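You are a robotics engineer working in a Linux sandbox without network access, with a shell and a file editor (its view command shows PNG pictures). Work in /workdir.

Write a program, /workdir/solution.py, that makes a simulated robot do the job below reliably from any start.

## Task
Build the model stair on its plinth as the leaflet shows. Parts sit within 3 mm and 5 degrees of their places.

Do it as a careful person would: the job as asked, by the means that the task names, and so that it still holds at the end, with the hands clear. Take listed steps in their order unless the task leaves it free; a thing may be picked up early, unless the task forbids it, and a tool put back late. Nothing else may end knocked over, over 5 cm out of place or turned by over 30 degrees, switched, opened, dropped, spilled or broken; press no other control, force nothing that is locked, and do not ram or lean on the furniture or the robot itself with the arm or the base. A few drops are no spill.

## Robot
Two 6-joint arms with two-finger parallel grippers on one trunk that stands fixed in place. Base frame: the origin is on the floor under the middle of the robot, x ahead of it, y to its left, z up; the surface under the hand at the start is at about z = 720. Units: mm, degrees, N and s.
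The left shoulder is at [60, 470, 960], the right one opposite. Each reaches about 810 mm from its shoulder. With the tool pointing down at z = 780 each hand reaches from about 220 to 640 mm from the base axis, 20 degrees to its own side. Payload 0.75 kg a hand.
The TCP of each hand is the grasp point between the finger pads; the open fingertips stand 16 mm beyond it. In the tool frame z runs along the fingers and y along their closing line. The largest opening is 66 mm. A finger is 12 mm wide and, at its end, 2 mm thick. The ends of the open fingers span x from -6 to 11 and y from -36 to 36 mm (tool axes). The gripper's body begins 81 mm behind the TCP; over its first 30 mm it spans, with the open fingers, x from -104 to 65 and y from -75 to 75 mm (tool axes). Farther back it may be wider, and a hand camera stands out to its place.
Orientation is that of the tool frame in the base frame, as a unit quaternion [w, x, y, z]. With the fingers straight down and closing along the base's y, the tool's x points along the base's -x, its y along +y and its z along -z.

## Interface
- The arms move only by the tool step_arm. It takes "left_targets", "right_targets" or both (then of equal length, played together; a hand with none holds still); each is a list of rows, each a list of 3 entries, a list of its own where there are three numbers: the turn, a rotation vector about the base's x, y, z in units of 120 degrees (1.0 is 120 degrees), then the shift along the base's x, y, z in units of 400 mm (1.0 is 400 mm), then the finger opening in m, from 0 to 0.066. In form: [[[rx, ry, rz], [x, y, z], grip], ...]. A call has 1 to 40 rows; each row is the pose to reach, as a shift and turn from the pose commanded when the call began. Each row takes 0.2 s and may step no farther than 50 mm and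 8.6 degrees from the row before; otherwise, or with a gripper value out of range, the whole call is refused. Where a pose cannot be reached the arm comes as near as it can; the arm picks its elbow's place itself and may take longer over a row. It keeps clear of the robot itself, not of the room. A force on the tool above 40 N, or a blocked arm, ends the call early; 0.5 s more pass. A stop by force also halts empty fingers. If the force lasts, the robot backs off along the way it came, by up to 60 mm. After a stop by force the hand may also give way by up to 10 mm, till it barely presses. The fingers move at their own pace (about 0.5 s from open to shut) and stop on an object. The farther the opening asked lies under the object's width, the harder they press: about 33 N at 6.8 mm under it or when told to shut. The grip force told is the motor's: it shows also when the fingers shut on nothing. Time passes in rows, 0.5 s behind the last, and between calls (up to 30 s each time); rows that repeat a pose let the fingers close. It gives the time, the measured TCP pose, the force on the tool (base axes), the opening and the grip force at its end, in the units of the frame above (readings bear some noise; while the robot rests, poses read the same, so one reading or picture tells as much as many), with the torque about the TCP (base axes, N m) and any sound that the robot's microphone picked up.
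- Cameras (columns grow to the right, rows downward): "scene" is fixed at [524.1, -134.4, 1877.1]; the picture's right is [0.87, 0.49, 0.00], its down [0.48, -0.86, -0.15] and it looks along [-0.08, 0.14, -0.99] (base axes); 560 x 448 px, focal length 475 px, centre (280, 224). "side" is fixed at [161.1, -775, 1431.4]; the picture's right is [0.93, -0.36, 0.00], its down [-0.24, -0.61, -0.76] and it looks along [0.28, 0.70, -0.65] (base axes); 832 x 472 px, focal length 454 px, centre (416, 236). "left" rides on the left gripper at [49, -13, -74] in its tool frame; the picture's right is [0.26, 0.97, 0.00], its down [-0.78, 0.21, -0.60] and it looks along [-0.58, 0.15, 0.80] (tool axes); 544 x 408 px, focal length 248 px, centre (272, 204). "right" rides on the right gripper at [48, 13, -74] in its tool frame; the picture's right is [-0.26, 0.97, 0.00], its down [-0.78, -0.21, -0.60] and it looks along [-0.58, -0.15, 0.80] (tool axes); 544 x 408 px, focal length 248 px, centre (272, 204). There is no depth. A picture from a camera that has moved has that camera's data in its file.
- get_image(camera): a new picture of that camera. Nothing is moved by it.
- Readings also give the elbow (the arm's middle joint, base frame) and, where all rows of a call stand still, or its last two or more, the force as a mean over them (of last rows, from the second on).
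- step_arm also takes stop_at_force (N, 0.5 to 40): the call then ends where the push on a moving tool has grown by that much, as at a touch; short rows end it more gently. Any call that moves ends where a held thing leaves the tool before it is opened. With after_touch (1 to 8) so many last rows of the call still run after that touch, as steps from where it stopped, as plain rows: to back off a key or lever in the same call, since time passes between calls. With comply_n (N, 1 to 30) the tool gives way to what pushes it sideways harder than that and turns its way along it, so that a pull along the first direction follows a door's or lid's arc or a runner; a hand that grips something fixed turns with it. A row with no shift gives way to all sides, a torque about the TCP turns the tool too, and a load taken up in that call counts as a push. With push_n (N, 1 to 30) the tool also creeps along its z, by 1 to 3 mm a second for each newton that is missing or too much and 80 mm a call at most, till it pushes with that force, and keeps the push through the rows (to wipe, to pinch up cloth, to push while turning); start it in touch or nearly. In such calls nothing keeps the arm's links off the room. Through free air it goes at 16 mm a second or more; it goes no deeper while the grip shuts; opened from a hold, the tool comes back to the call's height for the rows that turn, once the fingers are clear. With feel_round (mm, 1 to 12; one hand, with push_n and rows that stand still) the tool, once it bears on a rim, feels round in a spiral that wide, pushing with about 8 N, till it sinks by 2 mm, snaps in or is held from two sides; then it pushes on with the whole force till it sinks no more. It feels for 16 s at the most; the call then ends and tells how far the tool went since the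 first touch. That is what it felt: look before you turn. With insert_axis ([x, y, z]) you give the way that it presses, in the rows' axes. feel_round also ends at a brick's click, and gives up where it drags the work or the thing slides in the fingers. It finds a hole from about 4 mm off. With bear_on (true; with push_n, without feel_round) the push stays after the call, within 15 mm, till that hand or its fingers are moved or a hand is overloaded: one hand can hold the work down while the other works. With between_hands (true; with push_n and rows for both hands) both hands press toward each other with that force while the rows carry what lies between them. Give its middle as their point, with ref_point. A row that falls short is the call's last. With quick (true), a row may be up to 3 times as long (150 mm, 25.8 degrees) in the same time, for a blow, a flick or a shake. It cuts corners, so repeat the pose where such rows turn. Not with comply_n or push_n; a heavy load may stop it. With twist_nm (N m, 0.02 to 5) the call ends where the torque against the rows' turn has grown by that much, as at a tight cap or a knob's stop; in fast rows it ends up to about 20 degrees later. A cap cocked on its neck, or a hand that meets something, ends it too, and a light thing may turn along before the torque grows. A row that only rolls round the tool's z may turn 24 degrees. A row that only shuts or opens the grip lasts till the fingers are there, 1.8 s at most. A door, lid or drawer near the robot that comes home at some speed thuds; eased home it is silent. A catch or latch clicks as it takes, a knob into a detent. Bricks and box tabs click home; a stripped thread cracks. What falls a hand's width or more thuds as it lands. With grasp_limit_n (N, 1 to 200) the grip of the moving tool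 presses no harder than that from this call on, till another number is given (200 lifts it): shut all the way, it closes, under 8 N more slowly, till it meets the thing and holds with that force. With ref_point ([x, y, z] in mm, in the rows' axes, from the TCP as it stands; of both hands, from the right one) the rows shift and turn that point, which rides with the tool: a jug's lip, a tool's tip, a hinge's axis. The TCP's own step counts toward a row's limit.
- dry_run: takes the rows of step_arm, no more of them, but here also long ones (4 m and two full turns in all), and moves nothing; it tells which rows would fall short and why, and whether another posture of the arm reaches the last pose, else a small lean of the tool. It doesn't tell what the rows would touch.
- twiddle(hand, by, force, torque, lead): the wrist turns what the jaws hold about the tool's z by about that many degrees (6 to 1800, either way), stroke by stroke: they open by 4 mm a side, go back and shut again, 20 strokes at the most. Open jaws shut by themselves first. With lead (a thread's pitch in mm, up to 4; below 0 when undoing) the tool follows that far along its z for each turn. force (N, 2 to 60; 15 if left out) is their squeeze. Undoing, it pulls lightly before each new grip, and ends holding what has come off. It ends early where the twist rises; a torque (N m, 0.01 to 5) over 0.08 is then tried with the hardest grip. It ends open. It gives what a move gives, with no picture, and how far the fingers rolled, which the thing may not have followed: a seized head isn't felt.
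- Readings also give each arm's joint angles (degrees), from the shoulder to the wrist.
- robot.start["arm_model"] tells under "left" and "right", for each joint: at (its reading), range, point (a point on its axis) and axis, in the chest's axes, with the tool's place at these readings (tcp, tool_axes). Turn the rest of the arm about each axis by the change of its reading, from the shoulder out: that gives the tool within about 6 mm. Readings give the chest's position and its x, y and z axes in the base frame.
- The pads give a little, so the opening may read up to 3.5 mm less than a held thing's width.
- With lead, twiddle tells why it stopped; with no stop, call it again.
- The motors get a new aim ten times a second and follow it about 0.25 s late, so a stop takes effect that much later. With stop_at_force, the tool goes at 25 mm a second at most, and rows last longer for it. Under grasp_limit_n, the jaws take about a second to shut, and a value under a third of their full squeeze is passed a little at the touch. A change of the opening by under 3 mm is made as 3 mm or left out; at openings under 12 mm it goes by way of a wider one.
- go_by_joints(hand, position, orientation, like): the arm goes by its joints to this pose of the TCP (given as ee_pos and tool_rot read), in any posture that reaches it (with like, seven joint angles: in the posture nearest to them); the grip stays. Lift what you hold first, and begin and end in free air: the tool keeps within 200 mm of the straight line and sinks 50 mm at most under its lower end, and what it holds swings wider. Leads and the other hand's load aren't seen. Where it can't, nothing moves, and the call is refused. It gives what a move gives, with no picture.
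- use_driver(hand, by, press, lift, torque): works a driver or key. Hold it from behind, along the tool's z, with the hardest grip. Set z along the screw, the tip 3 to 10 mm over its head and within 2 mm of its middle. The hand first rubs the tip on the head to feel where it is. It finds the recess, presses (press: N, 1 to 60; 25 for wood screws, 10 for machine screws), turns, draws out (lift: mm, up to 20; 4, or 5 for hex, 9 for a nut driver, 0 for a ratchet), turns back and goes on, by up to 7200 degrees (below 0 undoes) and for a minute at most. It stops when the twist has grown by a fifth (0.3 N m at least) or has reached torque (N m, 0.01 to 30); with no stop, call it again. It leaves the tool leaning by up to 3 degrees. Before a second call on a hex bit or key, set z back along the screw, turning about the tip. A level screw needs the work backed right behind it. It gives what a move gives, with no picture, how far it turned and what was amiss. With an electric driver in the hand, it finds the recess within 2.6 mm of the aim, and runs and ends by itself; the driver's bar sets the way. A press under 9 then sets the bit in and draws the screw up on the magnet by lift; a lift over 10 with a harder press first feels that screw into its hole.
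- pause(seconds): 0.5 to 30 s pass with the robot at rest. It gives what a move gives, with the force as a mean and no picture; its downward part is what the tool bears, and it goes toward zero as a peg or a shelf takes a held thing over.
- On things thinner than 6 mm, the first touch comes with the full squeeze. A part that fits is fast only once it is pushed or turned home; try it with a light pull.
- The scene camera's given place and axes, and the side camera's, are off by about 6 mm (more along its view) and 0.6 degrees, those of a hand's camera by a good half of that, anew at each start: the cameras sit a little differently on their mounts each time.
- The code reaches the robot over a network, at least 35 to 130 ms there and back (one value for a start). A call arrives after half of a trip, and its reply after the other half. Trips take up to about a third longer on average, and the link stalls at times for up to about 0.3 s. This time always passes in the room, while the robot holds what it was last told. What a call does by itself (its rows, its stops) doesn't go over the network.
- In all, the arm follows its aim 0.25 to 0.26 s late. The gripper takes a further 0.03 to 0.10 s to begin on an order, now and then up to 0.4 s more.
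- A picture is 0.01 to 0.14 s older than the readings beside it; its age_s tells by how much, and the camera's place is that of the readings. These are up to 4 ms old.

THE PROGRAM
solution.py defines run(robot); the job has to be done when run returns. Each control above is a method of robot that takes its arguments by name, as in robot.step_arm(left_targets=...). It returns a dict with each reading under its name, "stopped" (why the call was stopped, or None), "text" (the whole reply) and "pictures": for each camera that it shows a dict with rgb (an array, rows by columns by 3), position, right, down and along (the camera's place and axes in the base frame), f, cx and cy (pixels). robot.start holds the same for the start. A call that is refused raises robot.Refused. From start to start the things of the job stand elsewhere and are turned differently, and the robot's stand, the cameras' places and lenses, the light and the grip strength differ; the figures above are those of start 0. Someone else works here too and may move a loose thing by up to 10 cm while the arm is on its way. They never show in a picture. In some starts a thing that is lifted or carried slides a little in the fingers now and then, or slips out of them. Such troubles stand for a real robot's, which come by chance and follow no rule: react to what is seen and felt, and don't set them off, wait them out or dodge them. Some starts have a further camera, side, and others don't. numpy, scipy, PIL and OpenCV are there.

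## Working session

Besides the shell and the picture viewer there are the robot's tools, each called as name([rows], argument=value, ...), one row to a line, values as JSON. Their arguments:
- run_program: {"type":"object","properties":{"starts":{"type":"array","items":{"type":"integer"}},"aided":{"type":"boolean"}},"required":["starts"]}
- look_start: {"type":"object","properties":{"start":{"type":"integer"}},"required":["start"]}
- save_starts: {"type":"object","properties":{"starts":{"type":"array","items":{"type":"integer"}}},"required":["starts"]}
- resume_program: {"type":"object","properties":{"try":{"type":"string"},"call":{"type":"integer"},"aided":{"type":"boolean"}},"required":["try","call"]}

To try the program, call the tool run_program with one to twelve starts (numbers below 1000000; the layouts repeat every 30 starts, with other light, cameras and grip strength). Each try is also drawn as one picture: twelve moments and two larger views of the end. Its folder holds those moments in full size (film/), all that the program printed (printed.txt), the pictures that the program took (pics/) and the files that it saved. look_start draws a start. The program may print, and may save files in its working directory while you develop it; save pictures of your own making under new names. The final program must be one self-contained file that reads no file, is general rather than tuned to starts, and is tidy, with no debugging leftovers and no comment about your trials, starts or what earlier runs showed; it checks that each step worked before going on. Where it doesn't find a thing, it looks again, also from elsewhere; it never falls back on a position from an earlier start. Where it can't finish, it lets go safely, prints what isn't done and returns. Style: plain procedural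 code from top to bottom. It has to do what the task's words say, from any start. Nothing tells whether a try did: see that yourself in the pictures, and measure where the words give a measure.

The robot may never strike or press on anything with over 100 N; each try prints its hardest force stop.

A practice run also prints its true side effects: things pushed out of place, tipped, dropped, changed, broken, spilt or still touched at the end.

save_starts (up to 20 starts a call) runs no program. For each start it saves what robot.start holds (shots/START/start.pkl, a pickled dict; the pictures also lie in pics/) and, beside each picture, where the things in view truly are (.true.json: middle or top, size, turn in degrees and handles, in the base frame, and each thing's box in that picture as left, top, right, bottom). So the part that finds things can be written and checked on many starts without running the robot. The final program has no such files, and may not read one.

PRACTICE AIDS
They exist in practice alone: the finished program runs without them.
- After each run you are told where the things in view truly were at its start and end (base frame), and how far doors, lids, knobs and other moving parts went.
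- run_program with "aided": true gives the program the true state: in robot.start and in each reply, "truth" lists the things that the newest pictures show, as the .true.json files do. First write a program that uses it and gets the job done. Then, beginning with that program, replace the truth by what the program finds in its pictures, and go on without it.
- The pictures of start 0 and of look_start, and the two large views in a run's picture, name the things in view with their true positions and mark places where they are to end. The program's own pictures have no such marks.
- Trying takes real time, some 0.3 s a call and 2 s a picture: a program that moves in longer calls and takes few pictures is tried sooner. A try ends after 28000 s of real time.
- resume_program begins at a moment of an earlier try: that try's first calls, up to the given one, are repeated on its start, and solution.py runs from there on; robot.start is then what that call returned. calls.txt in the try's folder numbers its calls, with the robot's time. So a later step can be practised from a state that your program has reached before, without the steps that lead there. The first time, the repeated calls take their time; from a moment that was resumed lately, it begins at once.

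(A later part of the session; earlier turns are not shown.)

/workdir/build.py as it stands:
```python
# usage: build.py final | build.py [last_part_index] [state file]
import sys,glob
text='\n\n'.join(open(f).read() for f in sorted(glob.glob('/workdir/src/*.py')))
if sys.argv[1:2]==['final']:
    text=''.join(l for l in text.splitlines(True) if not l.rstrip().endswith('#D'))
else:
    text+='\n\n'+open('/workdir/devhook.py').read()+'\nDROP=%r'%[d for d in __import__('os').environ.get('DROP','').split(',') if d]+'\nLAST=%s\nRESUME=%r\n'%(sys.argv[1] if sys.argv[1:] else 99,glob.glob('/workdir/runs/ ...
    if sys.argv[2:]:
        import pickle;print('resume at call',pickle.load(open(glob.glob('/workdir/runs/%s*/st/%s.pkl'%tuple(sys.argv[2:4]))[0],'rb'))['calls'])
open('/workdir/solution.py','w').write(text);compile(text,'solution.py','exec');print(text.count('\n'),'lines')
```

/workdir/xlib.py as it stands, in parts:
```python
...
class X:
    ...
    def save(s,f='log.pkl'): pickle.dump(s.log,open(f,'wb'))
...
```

run_program(starts=[123,134,138,145,147,143,160,125,135,136,141,142])

```text
start 123: the program ran to its end; ended at 2447 s after 1265 calls; force stops 0; side effects: none; picture: runs/047_start123/film.png
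truly, at the start (base frame, mm): plain string middle [615.0, -310.0, 790.0], turned -90.0 degrees; bored string middle [675.0, -310.0, 790.0], turned -90.0 degrees; riser middle [615.0, 322.0, 739.0], turned -90.0 degrees; tread middle [454.0, 394.0, 732.0], turned -85.0 degrees; spindle middle [505.0, -235.0, 786.0], turned -90.0 degrees; riser middle [615.0, 284.0, 739.0], turned -90.0 degrees; tread middle [448.0, 302.0, 732.0], turned -86.0 degrees; spindle middle [505.0, -275.0, 786.0], turned -90.0 degrees; riser middle [615.0, 246.0, 739.0], turned -90.0 degrees; tread middle [439.0, 216.0, 732.0], turned -93.0 degrees; spindle middle [505.0, -315.0, 786.0], turned -90.0 degrees; riser middle [615.0, 208.0, 739.0], turned -90.0 degrees; tread middle [467.0, 137.0, 732.0], turned -90.0 degrees; spindle middle [505.0, -355.0, 786.0], turned -90.0 degrees; handrail middle [528.0, -53.0, 728.0], turned -89.0 degrees; short newel post middle [457.0, -430.0, 804.0], turned -90.0 degrees
truly, at the end (base frame, mm): plain string middle [573.0, -1.0, 797.0], turned -90.0 degrees; bored string middle [657.0, -1.0, 796.0], turned -90.0 degrees; riser middle [615.0, -51.0, 839.0], turned 90.0 degrees; tread middle [615.0, -21.0, 828.0], turned -90.0 degrees; spindle middle [657.0, 67.0, 814.0], turned 11.0 degrees; riser middle [615.0, -8.0, 809.0], turned -90.0 degrees; tread middle [615.0, 67.0, 768.0], turned -90.0 degrees; spindle middle [657.0, 23.0, 844.0], turned 90.0 degrees; riser middle [615.0, 37.0, 779.0], turned -90.0 degrees; tread middle [615.0, -65.0, 858.0], turned -91.0 degrees; spindle middle [657.0, -21.0, 874.0], turned -10.0 degrees; riser middle [615.0, 81.0, 749.0], turned -90.0 degrees; tread middle [615.0, 23.0, 798.0], turned -90.0 degrees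; spindle middle [657.0, -65.0, 904.0], turned -10.0 degrees; handrail middle [657.0, 1.0, 923.0], turned -90.0 degrees; short newel post middle [657.0, 108.0, 804.0], turned 90.0 degrees
The stair is built.

start 134: the program ran to its end; ended at 1885 s after 1003 calls; force stops 0; side effects: none; picture: runs/047_start134/film.png
truly, at the start (base frame, mm): plain string middle [565.0, -260.0, 790.0], turned -90.0 degrees; bored string middle [625.0, -260.0, 790.0], turned -90.0 degrees; riser middle [565.0, 372.0, 739.0], turned -90.0 degrees; tread middle [399.0, 444.0, 732.0], turned -97.0 degrees; spindle middle [455.0, -185.0, 786.0], turned -90.0 degrees; riser middle [565.0, 334.0, 739.0], turned -90.0 degrees; tread middle [399.0, 347.0, 732.0], turned -90.0 degrees; spindle middle [455.0, -225.0, 786.0], turned -90.0 degrees; riser middle [565.0, 296.0, 739.0], turned -90.0 degrees; tread middle [407.0, 272.0, 732.0], turned -93.0 degrees; spindle middle [455.0, -265.0, 786.0], turned -90.0 degrees; riser middle [565.0, 258.0, 739.0], turned -90.0 degrees; tread middle [402.0, 190.0, 732.0], turned -90.0 degrees; spindle middle [455.0, -305.0, 786.0], turned -90.0 degrees; handrail middle [416.0, -7.0, 728.0], turned -98.0 degrees; short newel post middle [407.0, -380.0, 804.0], turned -90.0 degrees
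truly, at the end (base frame, mm): plain string middle [523.0, 49.0, 797.0], turned -90.0 degrees; bored string middle [607.0, 49.0, 796.0], turned -90.0 degrees; riser middle [565.0, -1.0, 839.0], turned -90.0 degrees; tread middle [565.0, 29.0, 828.0], turned -90.0 degrees; spindle middle [607.0, 117.0, 814.0], turned 111.0 degrees; riser middle [565.0, 42.0, 809.0], turned -90.0 degrees; tread middle [565.0, -15.0, 858.0], turned -90.0 degrees; spindle middle [607.0, 73.0, 844.0], turned 70.0 degrees; riser middle [565.0, 86.0, 779.0], turned -90.0 degrees; tread middle [565.0, 73.0, 798.0], turned -90.0 degrees; spindle middle [607.0, 29.0, 874.0], turned -11.0 degrees; riser middle [565.0, 131.0, 749.0], turned -90.0 degrees; tread middle [566.0, 117.0, 768.0], turned -90.0 degrees; spindle middle [607.0, -15.0, 904.0], turned -10.0 degrees; handrail middle [607.0, 51.0, 923.0], turned -90.0 degrees; short newel post middle [607.0, 158.0, 804.0], turned -90.0 degrees
The stair is built.

start 138: the program ran to its end; ended at 1800 s after 944 calls; force stops 0; side effects: none; picture: runs/047_start138/film.png
truly, at the start (base frame, mm): plain string middle [565.0, -260.0, 790.0], turned -90.0 degrees; bored string middle [625.0, -260.0, 790.0], turned -90.0 degrees; riser middle [565.0, 372.0, 739.0], turned -90.0 degrees; tread middle [396.0, 427.0, 732.0], turned -89.0 degrees; spindle middle [455.0, -185.0, 786.0], turned -90.0 degrees; riser middle [565.0, 334.0, 739.0], turned -90.0 degrees; tread middle [391.0, 348.0, 732.0], turned -88.0 degrees; spindle middle [455.0, -225.0, 786.0], turned -90.0 degrees; riser middle [565.0, 296.0, 739.0], turned -90.0 degrees; tread middle [413.0, 264.0, 732.0], turned -91.0 degrees; spindle middle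 [455.0, -265.0, 786.0], turned -90.0 degrees; riser middle [565.0, 258.0, 739.0], turned -90.0 degrees; tread middle [402.0, 190.0, 732.0], turned -90.0 degrees; spindle middle [455.0, -305.0, 786.0], turned -90.0 degrees; handrail middle [574.0, -142.0, 728.0], turned -1.0 degrees; short newel post middle [407.0, -380.0, 804.0], turned -90.0 degrees
truly, at the end (base frame, mm): plain string middle [523.0, 49.0, 796.0], turned -90.0 degrees; bored string middle [607.0, 49.0, 796.0], turned -90.0 degrees; riser middle [565.0, -1.0, 839.0], turned -90.0 degrees; tread middle [566.0, 29.0, 828.0], turned -90.0 degrees; spindle middle [607.0, 117.0, 814.0], turned 85.0 degrees; riser middle [565.0, 43.0, 809.0], turned -90.0 degrees; tread middle [565.0, -15.0, 858.0], turned -90.0 degrees; spindle middle [607.0, 73.0, 844.0], turned 70.0 degrees; riser middle [565.0, 86.0, 779.0], turned -90.0 degrees; tread middle [566.0, 73.0, 798.0], turned -90.0 degrees; spindle middle [607.0, 29.0, 874.0], turned -10.0 degrees; riser middle [565.0, 131.0, 749.0], turned -90.0 degrees; tread middle [565.0, 118.0, 768.0], turned -90.0 degrees; spindle middle [607.0, -15.0, 904.0], turned -11.0 degrees; handrail middle [607.0, 50.0, 923.0], turned -90.0 degrees; short newel post middle [607.0, 158.0, 804.0], turned 90.0 degrees
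The stair is built.

start 145: the program ran to its end; ended at 1770 s after 973 calls; force stops 0; side effects: none; picture: runs/047_start145/film.png
truly, at the start (base frame, mm): plain string middle [565.0, -310.0, 790.0], turned -90.0 degrees; bored string middle [625.0, -310.0, 790.0], turned -90.0 degrees; riser middle [565.0, 322.0, 739.0], turned -90.0 degrees; tread middle [393.0, 389.0, 732.0], turned -94.0 degrees; spindle middle [455.0, -235.0, 786.0], turned -90.0 degrees; riser middle [565.0, 284.0, 739.0], turned -90.0 degrees; tread middle [391.0, 305.0, 732.0], turned -91.0 degrees; spindle middle [455.0, -275.0, 786.0], turned -90.0 degrees; riser middle [565.0, 246.0, 739.0], turned -90.0 degrees; tread middle [400.0, 229.0, 732.0], turned -96.0 degrees; spindle middle [455.0, -315.0, 786.0], turned -90.0 degrees; riser middle [565.0, 208.0, 739.0], turned -90.0 degrees; tread middle [416.0, 145.0, 732.0], turned -89.0 degrees; spindle middle [455.0, -355.0, 786.0], turned -90.0 degrees; handrail middle [439.0, -56.0, 728.0], turned -97.0 degrees; short newel post middle [407.0, -430.0, 804.0], turned -90.0 degrees
truly, at the end (base frame, mm): plain string middle [523.0, -1.0, 796.0], turned -90.0 degrees; bored string middle [607.0, -1.0, 796.0], turned -90.0 degrees; riser middle [565.0, -51.0, 839.0], turned 90.0 degrees; tread middle [566.0, -21.0, 828.0], turned -90.0 degrees; spindle middle [607.0, 67.0, 814.0], turned 9.0 degrees; riser middle [565.0, -7.0, 809.0], turned -90.0 degrees; tread middle [565.0, -65.0, 858.0], turned -91.0 degrees; spindle middle [607.0, 24.0, 844.0], turned -50.0 degrees; riser middle [565.0, 37.0, 779.0], turned -90.0 degrees; tread middle [566.0, 67.0, 768.0], turned -90.0 degrees; spindle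 middle [607.0, -20.0, 874.0], turned 29.0 degrees; riser middle [565.0, 81.0, 749.0], turned -90.0 degrees; tread middle [566.0, 23.0, 798.0], turned -90.0 degrees; spindle middle [607.0, -65.0, 904.0], turned -149.0 degrees; handrail middle [607.0, 1.0, 923.0], turned -90.0 degrees; short newel post middle [607.0, 108.0, 804.0], turned 90.0 degrees
The stair is built.

start 147: the program ran to its end; ended at 1711 s after 870 calls; force stops 0; side effects: none; picture: runs/047_start147/film.png
truly, at the start (base frame, mm): plain string middle [465.0, -310.0, 790.0], turned -90.0 degrees; bored string middle [525.0, -310.0, 790.0], turned -90.0 degrees; riser middle [465.0, 322.0, 739.0], turned -90.0 degrees; tread middle [311.0, 387.0, 732.0], turned -85.0 degrees; spindle middle [355.0, -235.0, 786.0], turned -90.0 degrees; riser middle [465.0, 284.0, 739.0], turned -90.0 degrees; tread middle [311.0, 308.0, 732.0], turned -86.0 degrees; spindle middle [355.0, -275.0, 786.0], turned -90.0 degrees; riser middle [465.0, 246.0, 739.0], turned -90.0 degrees; tread middle [293.0, 216.0, 732.0], turned -93.0 degrees; spindle middle [355.0, -315.0, 786.0], turned -90.0 degrees; riser middle [465.0, 208.0, 739.0], turned -90.0 degrees; tread middle [299.0, 140.0, 732.0], turned -94.0 degrees; spindle middle [355.0, -355.0, 786.0], turned -90.0 degrees; handrail middle [300.0, -30.0, 728.0], turned 111.0 degrees; short newel post middle [307.0, -430.0, 804.0], turned -90.0 degrees
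truly, at the end (base frame, mm): plain string middle [423.0, -1.0, 796.0], turned -90.0 degrees; bored string middle [507.0, -1.0, 796.0], turned -90.0 degrees; riser middle [465.0, -51.0, 839.0], turned -90.0 degrees; tread middle [465.0, -65.0, 858.0], turned -91.0 degrees; spindle middle [507.0, 67.0, 814.0], turned -51.0 degrees; riser middle [465.0, -7.0, 809.0], turned -90.0 degrees; tread middle [465.0, 67.0, 768.0], turned -90.0 degrees; spindle middle [507.0, 23.0, 844.0], turned 30.0 degrees; riser middle [465.0, 37.0, 779.0], turned 90.0 degrees; tread middle [465.0, 23.0, 798.0], turned -90.0 degrees; spindle middle [507.0, -21.0, 874.0], turned 10.0 degrees; riser middle [465.0, 81.0, 749.0], turned 90.0 degrees; tread middle [464.0, -21.0, 828.0], turned -90.0 degrees; spindle middle [507.0, -65.0, 904.0], turned -10.0 degrees; handrail middle [507.0, 1.0, 923.0], turned -90.0 degrees; short newel post middle [507.0, 108.0, 804.0], turned -90.0 degrees
The stair is built.

start 143: the program ran to its end; ended at 1917 s after 1098 calls; force stops 0; side effects: none; picture: runs/047_start143/film.png
truly, at the start (base frame, mm): plain string middle [515.0, -360.0, 790.0], turned -90.0 degrees; bored string middle [575.0, -360.0, 790.0], turned -90.0 degrees; riser middle [515.0, 272.0, 739.0], turned -90.0 degrees; tread middle [357.0, 337.0, 732.0], turned -90.0 degrees; spindle middle [405.0, -285.0, 786.0], turned -90.0 degrees; riser middle [515.0, 234.0, 739.0], turned -90.0 degrees; tread middle [362.0, 249.0, 732.0], turned -94.0 degrees; spindle middle [405.0, -325.0, 786.0], turned -90.0 degrees; riser middle [515.0, 196.0, 739.0], turned -90.0 degrees; tread middle [360.0, 161.0, 732.0], turned -88.0 degrees; spindle middle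 [405.0, -365.0, 786.0], turned -90.0 degrees; riser middle [515.0, 158.0, 739.0], turned -90.0 degrees; tread middle [352.0, 90.0, 732.0], turned -90.0 degrees; spindle middle [405.0, -405.0, 786.0], turned -90.0 degrees; handrail middle [309.0, -145.0, 728.0], turned 75.0 degrees; short newel post middle [357.0, -480.0, 804.0], turned -90.0 degrees
truly, at the end (base frame, mm): plain string middle [473.0, -51.0, 796.0], turned -90.0 degrees; bored string middle [557.0, -51.0, 796.0], turned -90.0 degrees; riser middle [515.0, -101.0, 839.0], turned 90.0 degrees; tread middle [515.0, -115.0, 858.0], turned -90.0 degrees; spindle middle [557.0, 17.0, 814.0], turned -70.0 degrees; riser middle [515.0, -57.0, 809.0], turned 90.0 degrees; tread middle [515.0, -71.0, 828.0], turned -90.0 degrees; spindle middle [557.0, -27.0, 844.0], turned 50.0 degrees; riser middle [515.0, -13.0, 779.0], turned -90.0 degrees; tread middle [516.0, 17.0, 768.0], turned -90.0 degrees; spindle middle [557.0, -71.0, 874.0], turned 31.0 degrees; riser middle [515.0, 31.0, 749.0], turned -90.0 degrees; tread middle [516.0, -27.0, 798.0], turned -90.0 degrees; spindle middle [557.0, -115.0, 904.0], turned 10.0 degrees; handrail middle [557.0, -49.0, 923.0], turned -90.0 degrees; short newel post middle [557.0, 58.0, 804.0], turned -90.0 degrees
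The stair is built.

start 160: the program ran to its end; ended at 2151 s after 979 calls; force stops 0; side effects: none; picture: runs/047_start160/film.png
truly, at the start (base frame, mm): plain string middle [565.0, -360.0, 790.0], turned -90.0 degrees; bored string middle [625.0, -360.0, 790.0], turned -90.0 degrees; riser middle [565.0, 272.0, 739.0], turned -90.0 degrees; tread middle [388.0, 333.0, 732.0], turned -90.0 degrees; spindle middle [455.0, -285.0, 786.0], turned -90.0 degrees; riser middle [565.0, 234.0, 739.0], turned -90.0 degrees; tread middle [404.0, 259.0, 732.0], turned -95.0 degrees; spindle middle [455.0, -325.0, 786.0], turned -90.0 degrees; riser middle [565.0, 196.0, 739.0], turned -90.0 degrees; tread middle [395.0, 180.0, 732.0], turned -87.0 degrees; spindle middle [455.0, -365.0, 786.0], turned -90.0 degrees; riser middle [565.0, 158.0, 739.0], turned -90.0 degrees; tread middle [393.0, 95.0, 732.0], turned -90.0 degrees; spindle middle [455.0, -405.0, 786.0], turned -90.0 degrees; handrail middle [512.0, -361.0, 728.0], turned 88.0 degrees; short newel post middle [407.0, -480.0, 804.0], turned -90.0 degrees
truly, at the end (base frame, mm): plain string middle [523.0, -51.0, 796.0], turned -90.0 degrees; bored string middle [607.0, -51.0, 796.0], turned -90.0 degrees; riser middle [565.0, -101.0, 839.0], turned 90.0 degrees; tread middle [566.0, -115.0, 858.0], turned -90.0 degrees; spindle middle [607.0, 17.0, 814.0], turned -11.0 degrees; riser middle [565.0, -57.0, 809.0], turned 90.0 degrees; tread middle [565.0, -70.0, 828.0], turned -90.0 degrees; spindle middle [607.0, -27.0, 844.0], turned -69.0 degrees; riser middle [565.0, -13.0, 779.0], turned -90.0 degrees; tread middle [566.0, -27.0, 798.0], turned -90.0 degrees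; spindle middle [607.0, -71.0, 874.0], turned 10.0 degrees; riser middle [565.0, 31.0, 749.0], turned -90.0 degrees; tread middle [566.0, 17.0, 768.0], turned -90.0 degrees; spindle middle [607.0, -115.0, 904.0], turned -10.0 degrees; handrail middle [607.0, -50.0, 923.0], turned -90.0 degrees; short newel post middle [607.0, 58.0, 804.0], turned 90.0 degrees
The stair is built.

start 125: the program ran to its end; ended at 1818 s after 246 calls; force stops 0; side effects: none; picture: runs/047_start125/film.png
truly, at the start (base frame, mm): plain string middle [465.0, -410.0, 790.0], turned -90.0 degrees; bored string middle [525.0, -410.0, 790.0], turned -90.0 degrees; riser middle [465.0, 222.0, 739.0], turned -90.0 degrees; tread middle [299.0, 290.0, 732.0], turned -93.0 degrees; spindle middle [355.0, -335.0, 786.0], turned -90.0 degrees; riser middle [465.0, 184.0, 739.0], turned -90.0 degrees; tread middle [292.0, 198.0, 732.0], turned -95.0 degrees; spindle middle [355.0, -375.0, 786.0], turned -90.0 degrees; riser middle [465.0, 146.0, 739.0], turned -90.0 degrees; tread middle [289.0, 121.0, 732.0], turned -90.0 degrees; spindle middle [355.0, -415.0, 786.0], turned -90.0 degrees; riser middle [465.0, 108.0, 739.0], turned -90.0 degrees; tread middle [307.0, 52.0, 732.0], turned -91.0 degrees; spindle middle [355.0, -455.0, 786.0], turned -90.0 degrees; handrail middle [312.0, -189.0, 728.0], turned -91.0 degrees; short newel post middle [307.0, -530.0, 804.0], turned -90.0 degrees
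truly, at the end (base frame, mm): plain string middle [465.0, -407.0, 796.0], turned -90.0 degrees; bored string middle [525.0, -410.0, 790.0], turned -90.0 degrees; riser middle [465.0, 222.0, 739.0], turned -90.0 degrees; tread middle [299.0, 290.0, 732.0], turned -93.0 degrees; spindle middle [355.0, -335.0, 786.0], turned -90.0 degrees; riser middle [465.0, 184.0, 739.0], turned -90.0 degrees; tread middle [292.0, 198.0, 732.0], turned -95.0 degrees; spindle middle [355.0, -375.0, 786.0], turned -90.0 degrees; riser middle [465.0, 146.0, 739.0], turned -90.0 degrees; tread middle [289.0, 121.0, 732.0], turned -90.0 degrees; spindle middle [355.0, -415.0, 786.0], turned -90.0 degrees; riser middle [465.0, 108.0, 739.0], turned -90.0 degrees; tread middle [307.0, 52.0, 732.0], turned -91.0 degrees; spindle middle [355.0, -455.0, 786.0], turned -90.0 degrees; handrail middle [312.0, -189.0, 728.0], turned -91.0 degrees; short newel post middle [307.0, -530.0, 804.0], turned -90.0 degrees
Not done: plain string, bored string, riser 1, riser 2, riser 3, riser 4, tread 1, tread 2, tread 3, tread 4, short post, tall post, spindle 1, spindle 2, spindle 3, spindle 4, handrail, lower cap, upper cap

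start 135: the program ran to its end; ended at 1759 s after 922 calls; force stops 0; side effects: none; picture: runs/047_start135/film.png
truly, at the start (base frame, mm): plain string middle [465.0, -410.0, 790.0], turned -90.0 degrees; bored string middle [525.0, -410.0, 790.0], turned -90.0 degrees; riser middle [465.0, 222.0, 739.0], turned -90.0 degrees; tread middle [302.0, 292.0, 732.0], turned -90.0 degrees; spindle middle [355.0, -335.0, 786.0], turned -90.0 degrees; riser middle [465.0, 184.0, 739.0], turned -90.0 degrees; tread middle [307.0, 200.0, 732.0], turned -86.0 degrees; spindle middle [355.0, -375.0, 786.0], turned -90.0 degrees; riser middle [465.0, 146.0, 739.0], turned -90.0 degrees; tread middle [304.0, 116.0, 732.0], turned -86.0 degrees; spindle middle [355.0, -415.0, 786.0], turned -90.0 degrees; riser middle [465.0, 108.0, 739.0], turned -90.0 degrees; tread middle [302.0, 40.0, 732.0], turned -90.0 degrees; spindle middle [355.0, -455.0, 786.0], turned -90.0 degrees; handrail middle [345.0, -161.0, 728.0], turned -95.0 degrees; short newel post middle [307.0, -530.0, 804.0], turned -90.0 degrees
truly, at the end (base frame, mm): plain string middle [423.0, -101.0, 796.0], turned -90.0 degrees; bored string middle [507.0, -101.0, 796.0], turned -90.0 degrees; riser middle [465.0, -151.0, 839.0], turned 90.0 degrees; tread middle [465.0, -165.0, 858.0], turned -90.0 degrees; spindle middle [507.0, -33.0, 814.0], turned 90.0 degrees; riser middle [465.0, -107.0, 809.0], turned 90.0 degrees; tread middle [465.0, -77.0, 798.0], turned -90.0 degrees; spindle middle [507.0, -77.0, 844.0], turned 91.0 degrees; riser middle [465.0, -63.0, 779.0], turned 90.0 degrees; tread middle [465.0, -33.0, 768.0], turned -90.0 degrees; spindle middle [507.0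, -121.0, 874.0], turned 10.0 degrees; riser middle [465.0, -19.0, 749.0], turned -90.0 degrees; tread middle [466.0, -121.0, 828.0], turned -90.0 degrees; spindle middle [507.0, -165.0, 904.0], turned -8.0 degrees; handrail middle [507.0, -99.0, 923.0], turned -90.0 degrees; short newel post middle [507.0, 8.0, 804.0], turned -90.0 degrees
The stair is built.

start 136: the program ran to its end; ended at 1702 s after 899 calls; force stops 0; side effects: none; picture: runs/047_start136/film.png
truly, at the start (base frame, mm): plain string middle [515.0, -360.0, 790.0], turned -90.0 degrees; bored string middle [575.0, -360.0, 790.0], turned -90.0 degrees; riser middle [515.0, 272.0, 739.0], turned -90.0 degrees; tread middle [356.0, 336.0, 732.0], turned -85.0 degrees; spindle middle [405.0, -285.0, 786.0], turned -90.0 degrees; riser middle [515.0, 234.0, 739.0], turned -90.0 degrees; tread middle [354.0, 251.0, 732.0], turned -81.0 degrees; spindle middle [405.0, -325.0, 786.0], turned -90.0 degrees; riser middle [515.0, 196.0, 739.0], turned -90.0 degrees; tread middle [345.0, 168.0, 732.0], turned -92.0 degrees; spindle middle [405.0, -365.0, 786.0], turned -90.0 degrees; riser middle [515.0, 158.0, 739.0], turned -90.0 degrees; tread middle [352.0, 90.0, 732.0], turned -90.0 degrees; spindle middle [405.0, -405.0, 786.0], turned -90.0 degrees; handrail middle [404.0, -98.0, 728.0], turned -93.0 degrees; short newel post middle [357.0, -480.0, 804.0], turned -90.0 degrees
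truly, at the end (base frame, mm): plain string middle [473.0, -51.0, 796.0], turned -90.0 degrees; bored string middle [557.0, -51.0, 796.0], turned -90.0 degrees; riser middle [515.0, -101.0, 839.0], turned 90.0 degrees; tread middle [515.0, 17.0, 768.0], turned -90.0 degrees; spindle middle [557.0, 17.0, 814.0], turned 9.0 degrees; riser middle [515.0, -57.0, 809.0], turned 90.0 degrees; tread middle [515.0, -71.0, 828.0], turned -90.0 degrees; spindle middle [557.0, -27.0, 844.0], turned 30.0 degrees; riser middle [515.0, -14.0, 779.0], turned -90.0 degrees; tread middle [515.0, -115.0, 858.0], turned -90.0 degrees; spindle middle [557.0, -71.0, 874.0], turned 29.0 degrees; riser middle [515.0, 31.0, 749.0], turned -90.0 degrees; tread middle [515.0, -27.0, 798.0], turned -90.0 degrees; spindle middle [557.0, -115.0, 904.0], turned 10.0 degrees; handrail middle [557.0, -49.0, 923.0], turned -90.0 degrees; short newel post middle [557.0, 58.0, 804.0], turned -90.0 degrees
The stair is built.

start 141: the program ran to its end; ended at 1764 s after 877 calls; force stops 0; side effects: none; picture: runs/047_start141/film.png
truly, at the start (base frame, mm): plain string middle [465.0, -210.0, 790.0], turned -90.0 degrees; bored string middle [525.0, -210.0, 790.0], turned -90.0 degrees; riser middle [465.0, 422.0, 739.0], turned -90.0 degrees; tread middle [289.0, 494.0, 732.0], turned -92.0 degrees; spindle middle [355.0, -135.0, 786.0], turned -90.0 degrees; riser middle [465.0, 384.0, 739.0], turned -90.0 degrees; tread middle [299.0, 416.0, 732.0], turned -84.0 degrees; spindle middle [355.0, -175.0, 786.0], turned -90.0 degrees; riser middle [465.0, 346.0, 739.0], turned -90.0 degrees; tread middle [305.0, 325.0, 732.0], turned -88.0 degrees; spindle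 middle [355.0, -215.0, 786.0], turned -90.0 degrees; riser middle [465.0, 308.0, 739.0], turned -90.0 degrees; tread middle [303.0, 247.0, 732.0], turned -83.0 degrees; spindle middle [355.0, -255.0, 786.0], turned -90.0 degrees; handrail middle [362.0, 34.0, 728.0], turned -89.0 degrees; short newel post middle [307.0, -330.0, 804.0], turned -90.0 degrees
truly, at the end (base frame, mm): plain string middle [423.0, 99.0, 796.0], turned -90.0 degrees; bored string middle [507.0, 99.0, 796.0], turned -90.0 degrees; riser middle [465.0, 49.0, 839.0], turned -90.0 degrees; tread middle [465.0, 35.0, 858.0], turned -90.0 degrees; spindle middle [507.0, 167.0, 814.0], turned 7.0 degrees; riser middle [465.0, 93.0, 809.0], turned -90.0 degrees; tread middle [465.0, 123.0, 798.0], turned -90.0 degrees; spindle middle [507.0, 123.0, 844.0], turned -31.0 degrees; riser middle [465.0, 136.0, 779.0], turned -90.0 degrees; tread middle [465.0, 79.0, 828.0], turned -90.0 degrees; spindle middle [507.0, 79.0, 874.0], turned 10.0 degrees; riser middle [465.0, 181.0, 749.0], turned -90.0 degrees; tread middle [465.0, 167.0, 768.0], turned -90.0 degrees; spindle middle [507.0, 35.0, 904.0], turned 149.0 degrees; handrail middle [507.0, 100.0, 923.0], turned -90.0 degrees; short newel post middle [507.0, 208.0, 804.0], turned -90.0 degrees
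The stair is built.

start 142: the program ran to its end; ended at 1995 s after 1124 calls; force stops 0; side effects: none; picture: runs/047_start142/film.png
truly, at the start (base frame, mm): plain string middle [515.0, -310.0, 790.0], turned -90.0 degrees; bored string middle [575.0, -310.0, 790.0], turned -90.0 degrees; riser middle [515.0, 322.0, 739.0], turned -90.0 degrees; tread middle [352.0, 392.0, 732.0], turned -90.0 degrees; spindle middle [405.0, -235.0, 786.0], turned -90.0 degrees; riser middle [515.0, 284.0, 739.0], turned -90.0 degrees; tread middle [346.0, 299.0, 732.0], turned -87.0 degrees; spindle middle [405.0, -275.0, 786.0], turned -90.0 degrees; riser middle [515.0, 246.0, 739.0], turned -90.0 degrees; tread middle [361.0, 217.0, 732.0], turned -85.0 degrees; spindle middle [405.0, -315.0, 786.0], turned -90.0 degrees; riser middle [515.0, 208.0, 739.0], turned -90.0 degrees; tread middle [366.0, 141.0, 732.0], turned -89.0 degrees; spindle middle [405.0, -355.0, 786.0], turned -90.0 degrees; handrail middle [389.0, -68.0, 728.0], turned 73.0 degrees; short newel post middle [357.0, -430.0, 804.0], turned -90.0 degrees
truly, at the end (base frame, mm): plain string middle [473.0, -1.0, 796.0], turned -90.0 degrees; bored string middle [557.0, -1.0, 796.0], turned -90.0 degrees; riser middle [515.0, -51.0, 839.0], turned 90.0 degrees; tread middle [515.0, 67.0, 768.0], turned -90.0 degrees; spindle middle [557.0, 67.0, 814.0], turned 8.0 degrees; riser middle [515.0, -7.0, 809.0], turned -90.0 degrees; tread middle [515.0, 23.0, 798.0], turned -90.0 degrees; spindle middle [557.0, 23.0, 844.0], turned 11.0 degrees; riser middle [515.0, 37.0, 779.0], turned -90.0 degrees; tread middle [515.0, -65.0, 858.0], turned -90.0 degrees; spindle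 middle [557.0, -21.0, 874.0], turned 10.0 degrees; riser middle [515.0, 81.0, 749.0], turned -90.0 degrees; tread middle [515.0, -21.0, 828.0], turned -90.0 degrees; spindle middle [557.0, -64.0, 904.0], turned -149.0 degrees; handrail middle [557.0, 1.0, 923.0], turned -90.0 degrees; short newel post middle [557.0, 108.0, 804.0], turned -90.0 degrees
The stair is built.
```

View /workdir/runs/047_start125/film.png

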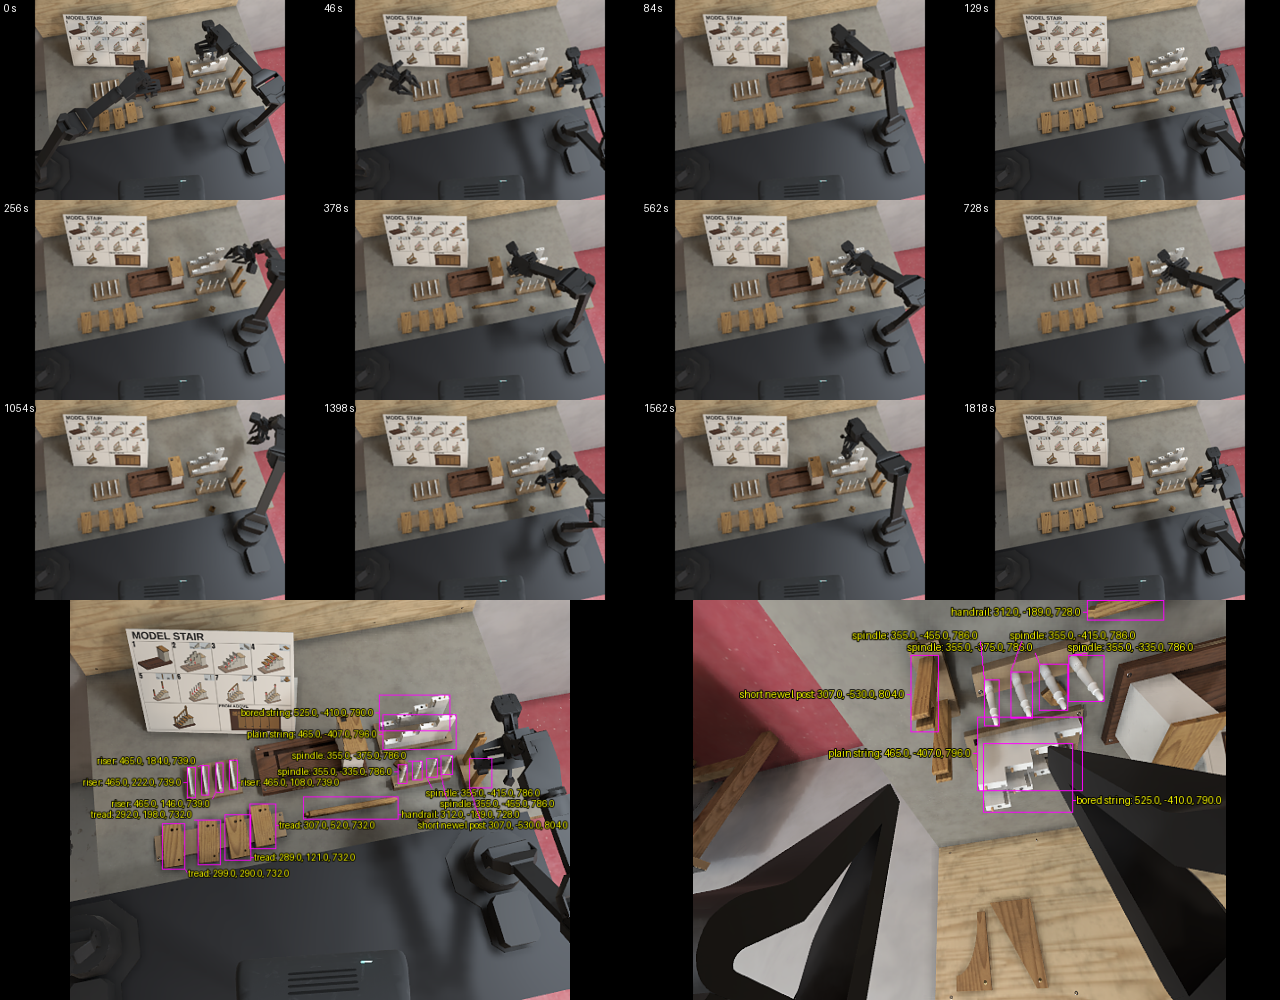

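```bash
cd /workdir; cp solution.py old/v10_final.py; ls runs/047_start125 runs/047_start125/pics | head -40; cut -c1-220 runs/047_start125/calls.txt | sed -n 1,130p
```

```text
runs/047_start125:
calls.txt
film
film.png
pics
printed.txt
solution.py

runs/047_start125/pics:
000_left.json
000_left.png
000_right.json
000_right.png
000_scene.json
000_scene.png
000_side.json
000_side.png
006_scene.json
006_scene.png
007_scene.json
007_scene.png
010_left.json
010_left.png
014_left.json
014_left.png
018_left.json
018_left.png
021_left.json
021_left.png
025_right.json
025_right.png
028_right.json
028_right.png
032_right.json
032_right.png
035_right.json
035_right.png
040_right.json
040_right.png
043_right.json
1 2.2 s go_by_joints
2 7.8 s step_arm
3 8.8 s go_by_joints
4 11.6 s step_arm
5 11.7 s get_image
6 12.6 s get_image
7 24.1 s step_arm
8 24.2 s get_image
9 33.4 s step_arm
10 36.4 s step_arm
11 36.5 s get_image
12 45.7 s step_arm
13 48.5 s step_arm
14 48.6 s get_image
15 56.3 s step_arm
16 56.4 s get_image
17 62.1 s step_arm
18 65.2 s step_arm
19 65.3 s get_image
20 74.5 s step_arm
21 74.6 s get_image
22 84.2 s step_arm
23 87.6 s step_arm
24 87.7 s get_image
25 94.0 s step_arm
26 94.1 s get_image
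27 98.1 s step_arm
28 105.1 s step_arm
29 109.9 s step_arm
30 110.0 s get_image
31 112.4 s step_arm
32 112.5 s get_image
33 114.2 s step_arm
34 115.8 s step_arm
35 117.5 s step_arm
36 119.1 s step_arm
37 120.5 s step_arm
38 123.0 s step_arm
39 123.8 s go_by_joints
40 128.7 s step_arm
41 128.8 s get_image
42 134.7 s step_arm
43 136.3 s step_arm
44 136.4 s get_image
45 148.8 s step_arm
46 148.9 s get_image
47 176.6 s step_arm
48 176.7 s get_image
49 201.6 s step_arm
50 201.7 s get_image
51 210.4 s step_arm
52 210.5 s get_image
53 225.6 s step_arm
54 225.7 s get_image
55 255.6 s step_arm
56 256.6 s step_arm
57 256.7 s get_image
58 287.8 s step_arm
59 287.9 s get_image
60 300.5 s step_arm
61 300.6 s get_image
62 311.8 s step_arm
63 311.9 s get_image
64 324.0 s step_arm
65 324.1 s get_image
66 347.5 s step_arm
67 347.6 s get_image
68 378.2 s step_arm
69 378.3 s get_image
70 407.6 s step_arm
71 407.7 s get_image
72 421.0 s step_arm
73 421.1 s get_image
74 445.5 s step_arm
75 445.6 s get_image
76 472.4 s step_arm
77 472.6 s get_image
78 482.7 s step_arm
79 482.8 s get_image
80 497.3 s step_arm
81 497.4 s get_image
82 523.6 s step_arm
83 523.7 s get_image
84 549.5 s step_arm
85 549.7 s get_image
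86 561.7 s step_arm
87 561.8 s get_image
88 574.6 s step_arm
89 574.7 s get_image
90 599.3 s step_arm
91 605.1 s step_arm
92 605.2 s get_image
93 608.4 s step_arm
94 610.9 s step_arm
95 612.1 s step_arm
96 612.2 s get_image
97 618.0 s step_arm
98 618.1 s get_image
99 624.2 s step_arm
100 624.3 s get_image
101 637.2 s step_arm
102 637.3 s get_image
103 662.2 s step_arm
104 662.3 s get_image
105 668.6 s step_arm
106 668.7 s get_image
107 680.1 s step_arm
108 680.2 s get_image
109 695.4 s step_arm
110 695.5 s get_image
111 728.0 s step_arm
112 728.1 s get_image
113 755.1 s step_arm
114 755.2 s get_image
115 768.3 s step_arm
116 768.4 s get_image
117 778.7 s step_arm
118 778.8 s get_image
119 791.5 s step_arm
120 791.6 s get_image
121 817.1 s step_arm
122 817.2 s get_image
123 839.7 s step_arm
124 839.9 s get_image
125 853.8 s step_arm
126 853.9 s get_image
127 878.3 s step_arm
128 878.4 s get_image
129 903.5 s step_arm
130 903.6 s get_image
```

```bash
cd /workdir; ls runs/047_start125/pics/*.png | sed -n 14,30p; python3 - <<'EOF'
from PIL import Image
import glob
fs=sorted(glob.glob('/workdir/runs/047_start125/pics/*.png'))[14:26]
im=Image.new('RGB',(544*3,408*4))
for i,f in enumerate(fs): im.paste(Image.open(f).resize((544,408)),(544*(i%3),408*(i//3)))
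im.save('/workdir/tmp/a.png')
EOF
python3 build.py 0
```

```text
runs/047_start125/pics/035_right.png
runs/047_start125/pics/040_right.png
runs/047_start125/pics/043_right.png
runs/047_start125/pics/054_scene.png
runs/047_start125/pics/058_right.png
runs/047_start125/pics/061_right.png
runs/047_start125/pics/064_right.png
runs/047_start125/pics/067_right.png
runs/047_start125/pics/069_right.png
runs/047_start125/pics/072_right.png
runs/047_start125/pics/076_right.png
runs/047_start125/pics/079_right.png
runs/047_start125/pics/081_right.png
runs/047_start125/pics/084_right.png
runs/047_start125/pics/086_right.png
runs/047_start125/pics/089_right.png
runs/047_start125/pics/092_right.png
2181 lines
```

View /workdir/tmp/a.png

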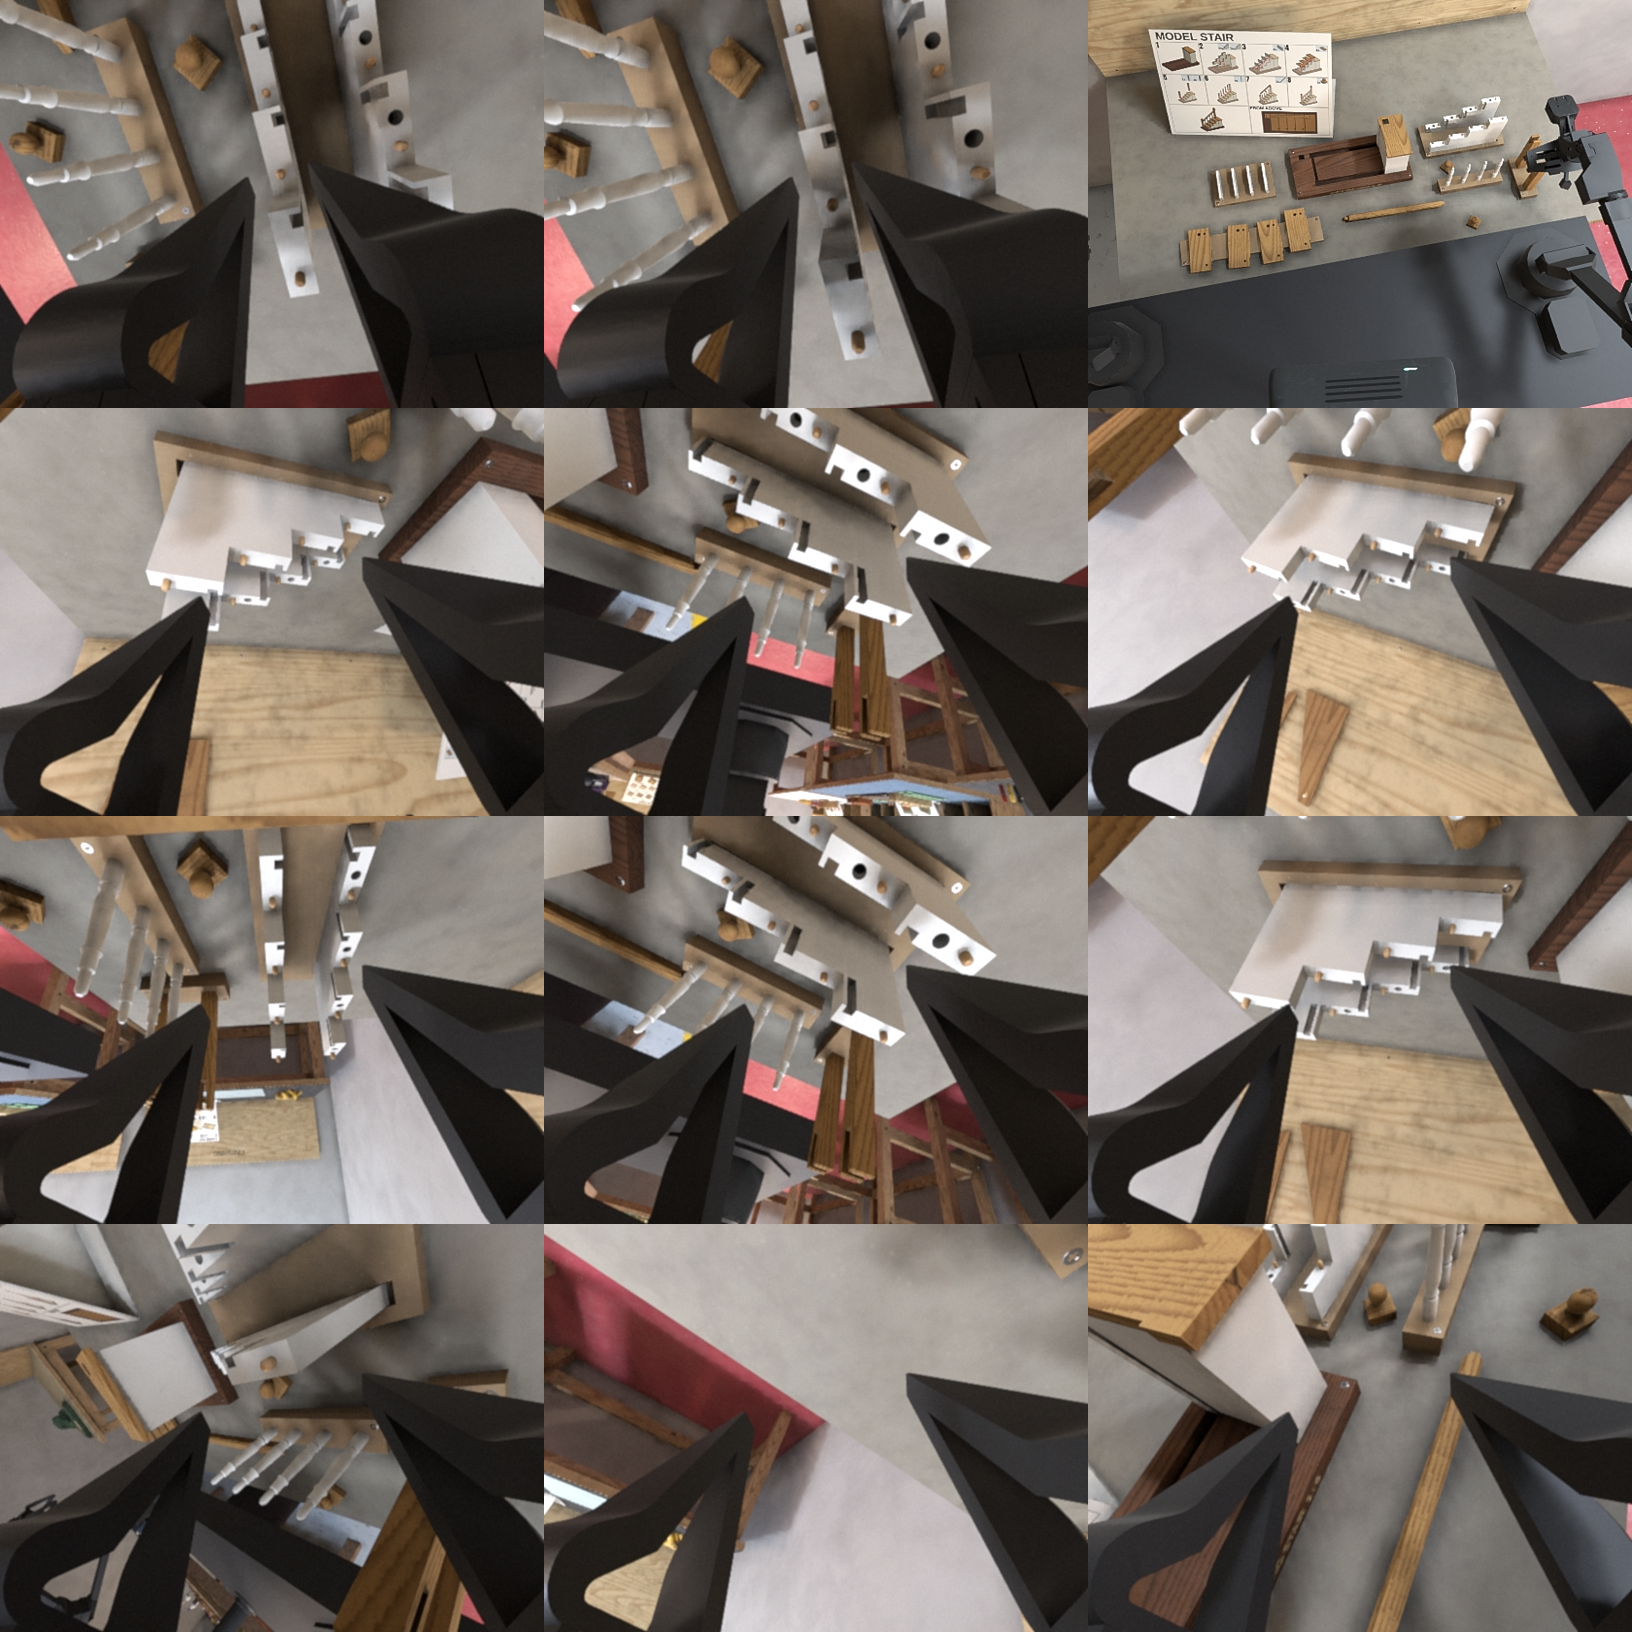

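run_program(starts=[125])

```text
start 125: the program ran to its end; ended at 165 s after 72 calls; force stops 0; side effects: none; picture: runs/048_start125/film.png
truly, at the start (base frame, mm): plain string middle [465.0, -410.0, 790.0], turned -90.0 degrees; bored string middle [525.0, -410.0, 790.0], turned -90.0 degrees; riser middle [465.0, 222.0, 739.0], turned -90.0 degrees; tread middle [299.0, 290.0, 732.0], turned -93.0 degrees; spindle middle [355.0, -335.0, 786.0], turned -90.0 degrees; riser middle [465.0, 184.0, 739.0], turned -90.0 degrees; tread middle [292.0, 198.0, 732.0], turned -95.0 degrees; spindle middle [355.0, -375.0, 786.0], turned -90.0 degrees; riser middle [465.0, 146.0, 739.0], turned -90.0 degrees; tread middle [289.0, 121.0, 732.0], turned -90.0 degrees; spindle middle [355.0, -415.0, 786.0], turned -90.0 degrees; riser middle [465.0, 108.0, 739.0], turned -90.0 degrees; tread middle [307.0, 52.0, 732.0], turned -91.0 degrees; spindle middle [355.0, -455.0, 786.0], turned -90.0 degrees; handrail middle [312.0, -189.0, 728.0], turned -91.0 degrees; short newel post middle [307.0, -530.0, 804.0], turned -90.0 degrees
truly, at the end (base frame, mm): plain string middle [423.0, -101.0, 796.0], turned -90.0 degrees; bored string middle [525.0, -410.0, 790.0], turned -90.0 degrees; riser middle [465.0, 222.0, 739.0], turned -90.0 degrees; tread middle [299.0, 290.0, 732.0], turned -93.0 degrees; spindle middle [355.0, -335.0, 786.0], turned -90.0 degrees; riser middle [465.0, 184.0, 739.0], turned -90.0 degrees; tread middle [292.0, 198.0, 732.0], turned -95.0 degrees; spindle middle [355.0, -375.0, 786.0], turned -90.0 degrees; riser middle [465.0, 146.0, 739.0], turned -90.0 degrees; tread middle [289.0, 121.0, 732.0], turned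 -90.0 degrees; spindle middle [355.0, -415.0, 786.0], turned -90.0 degrees; riser middle [465.0, 108.0, 739.0], turned -90.0 degrees; tread middle [307.0, 52.0, 732.0], turned -91.0 degrees; spindle middle [355.0, -455.0, 786.0], turned -90.0 degrees; handrail middle [312.0, -189.0, 728.0], turned -91.0 degrees; short newel post middle [307.0, -530.0, 804.0], turned -90.0 degrees
```

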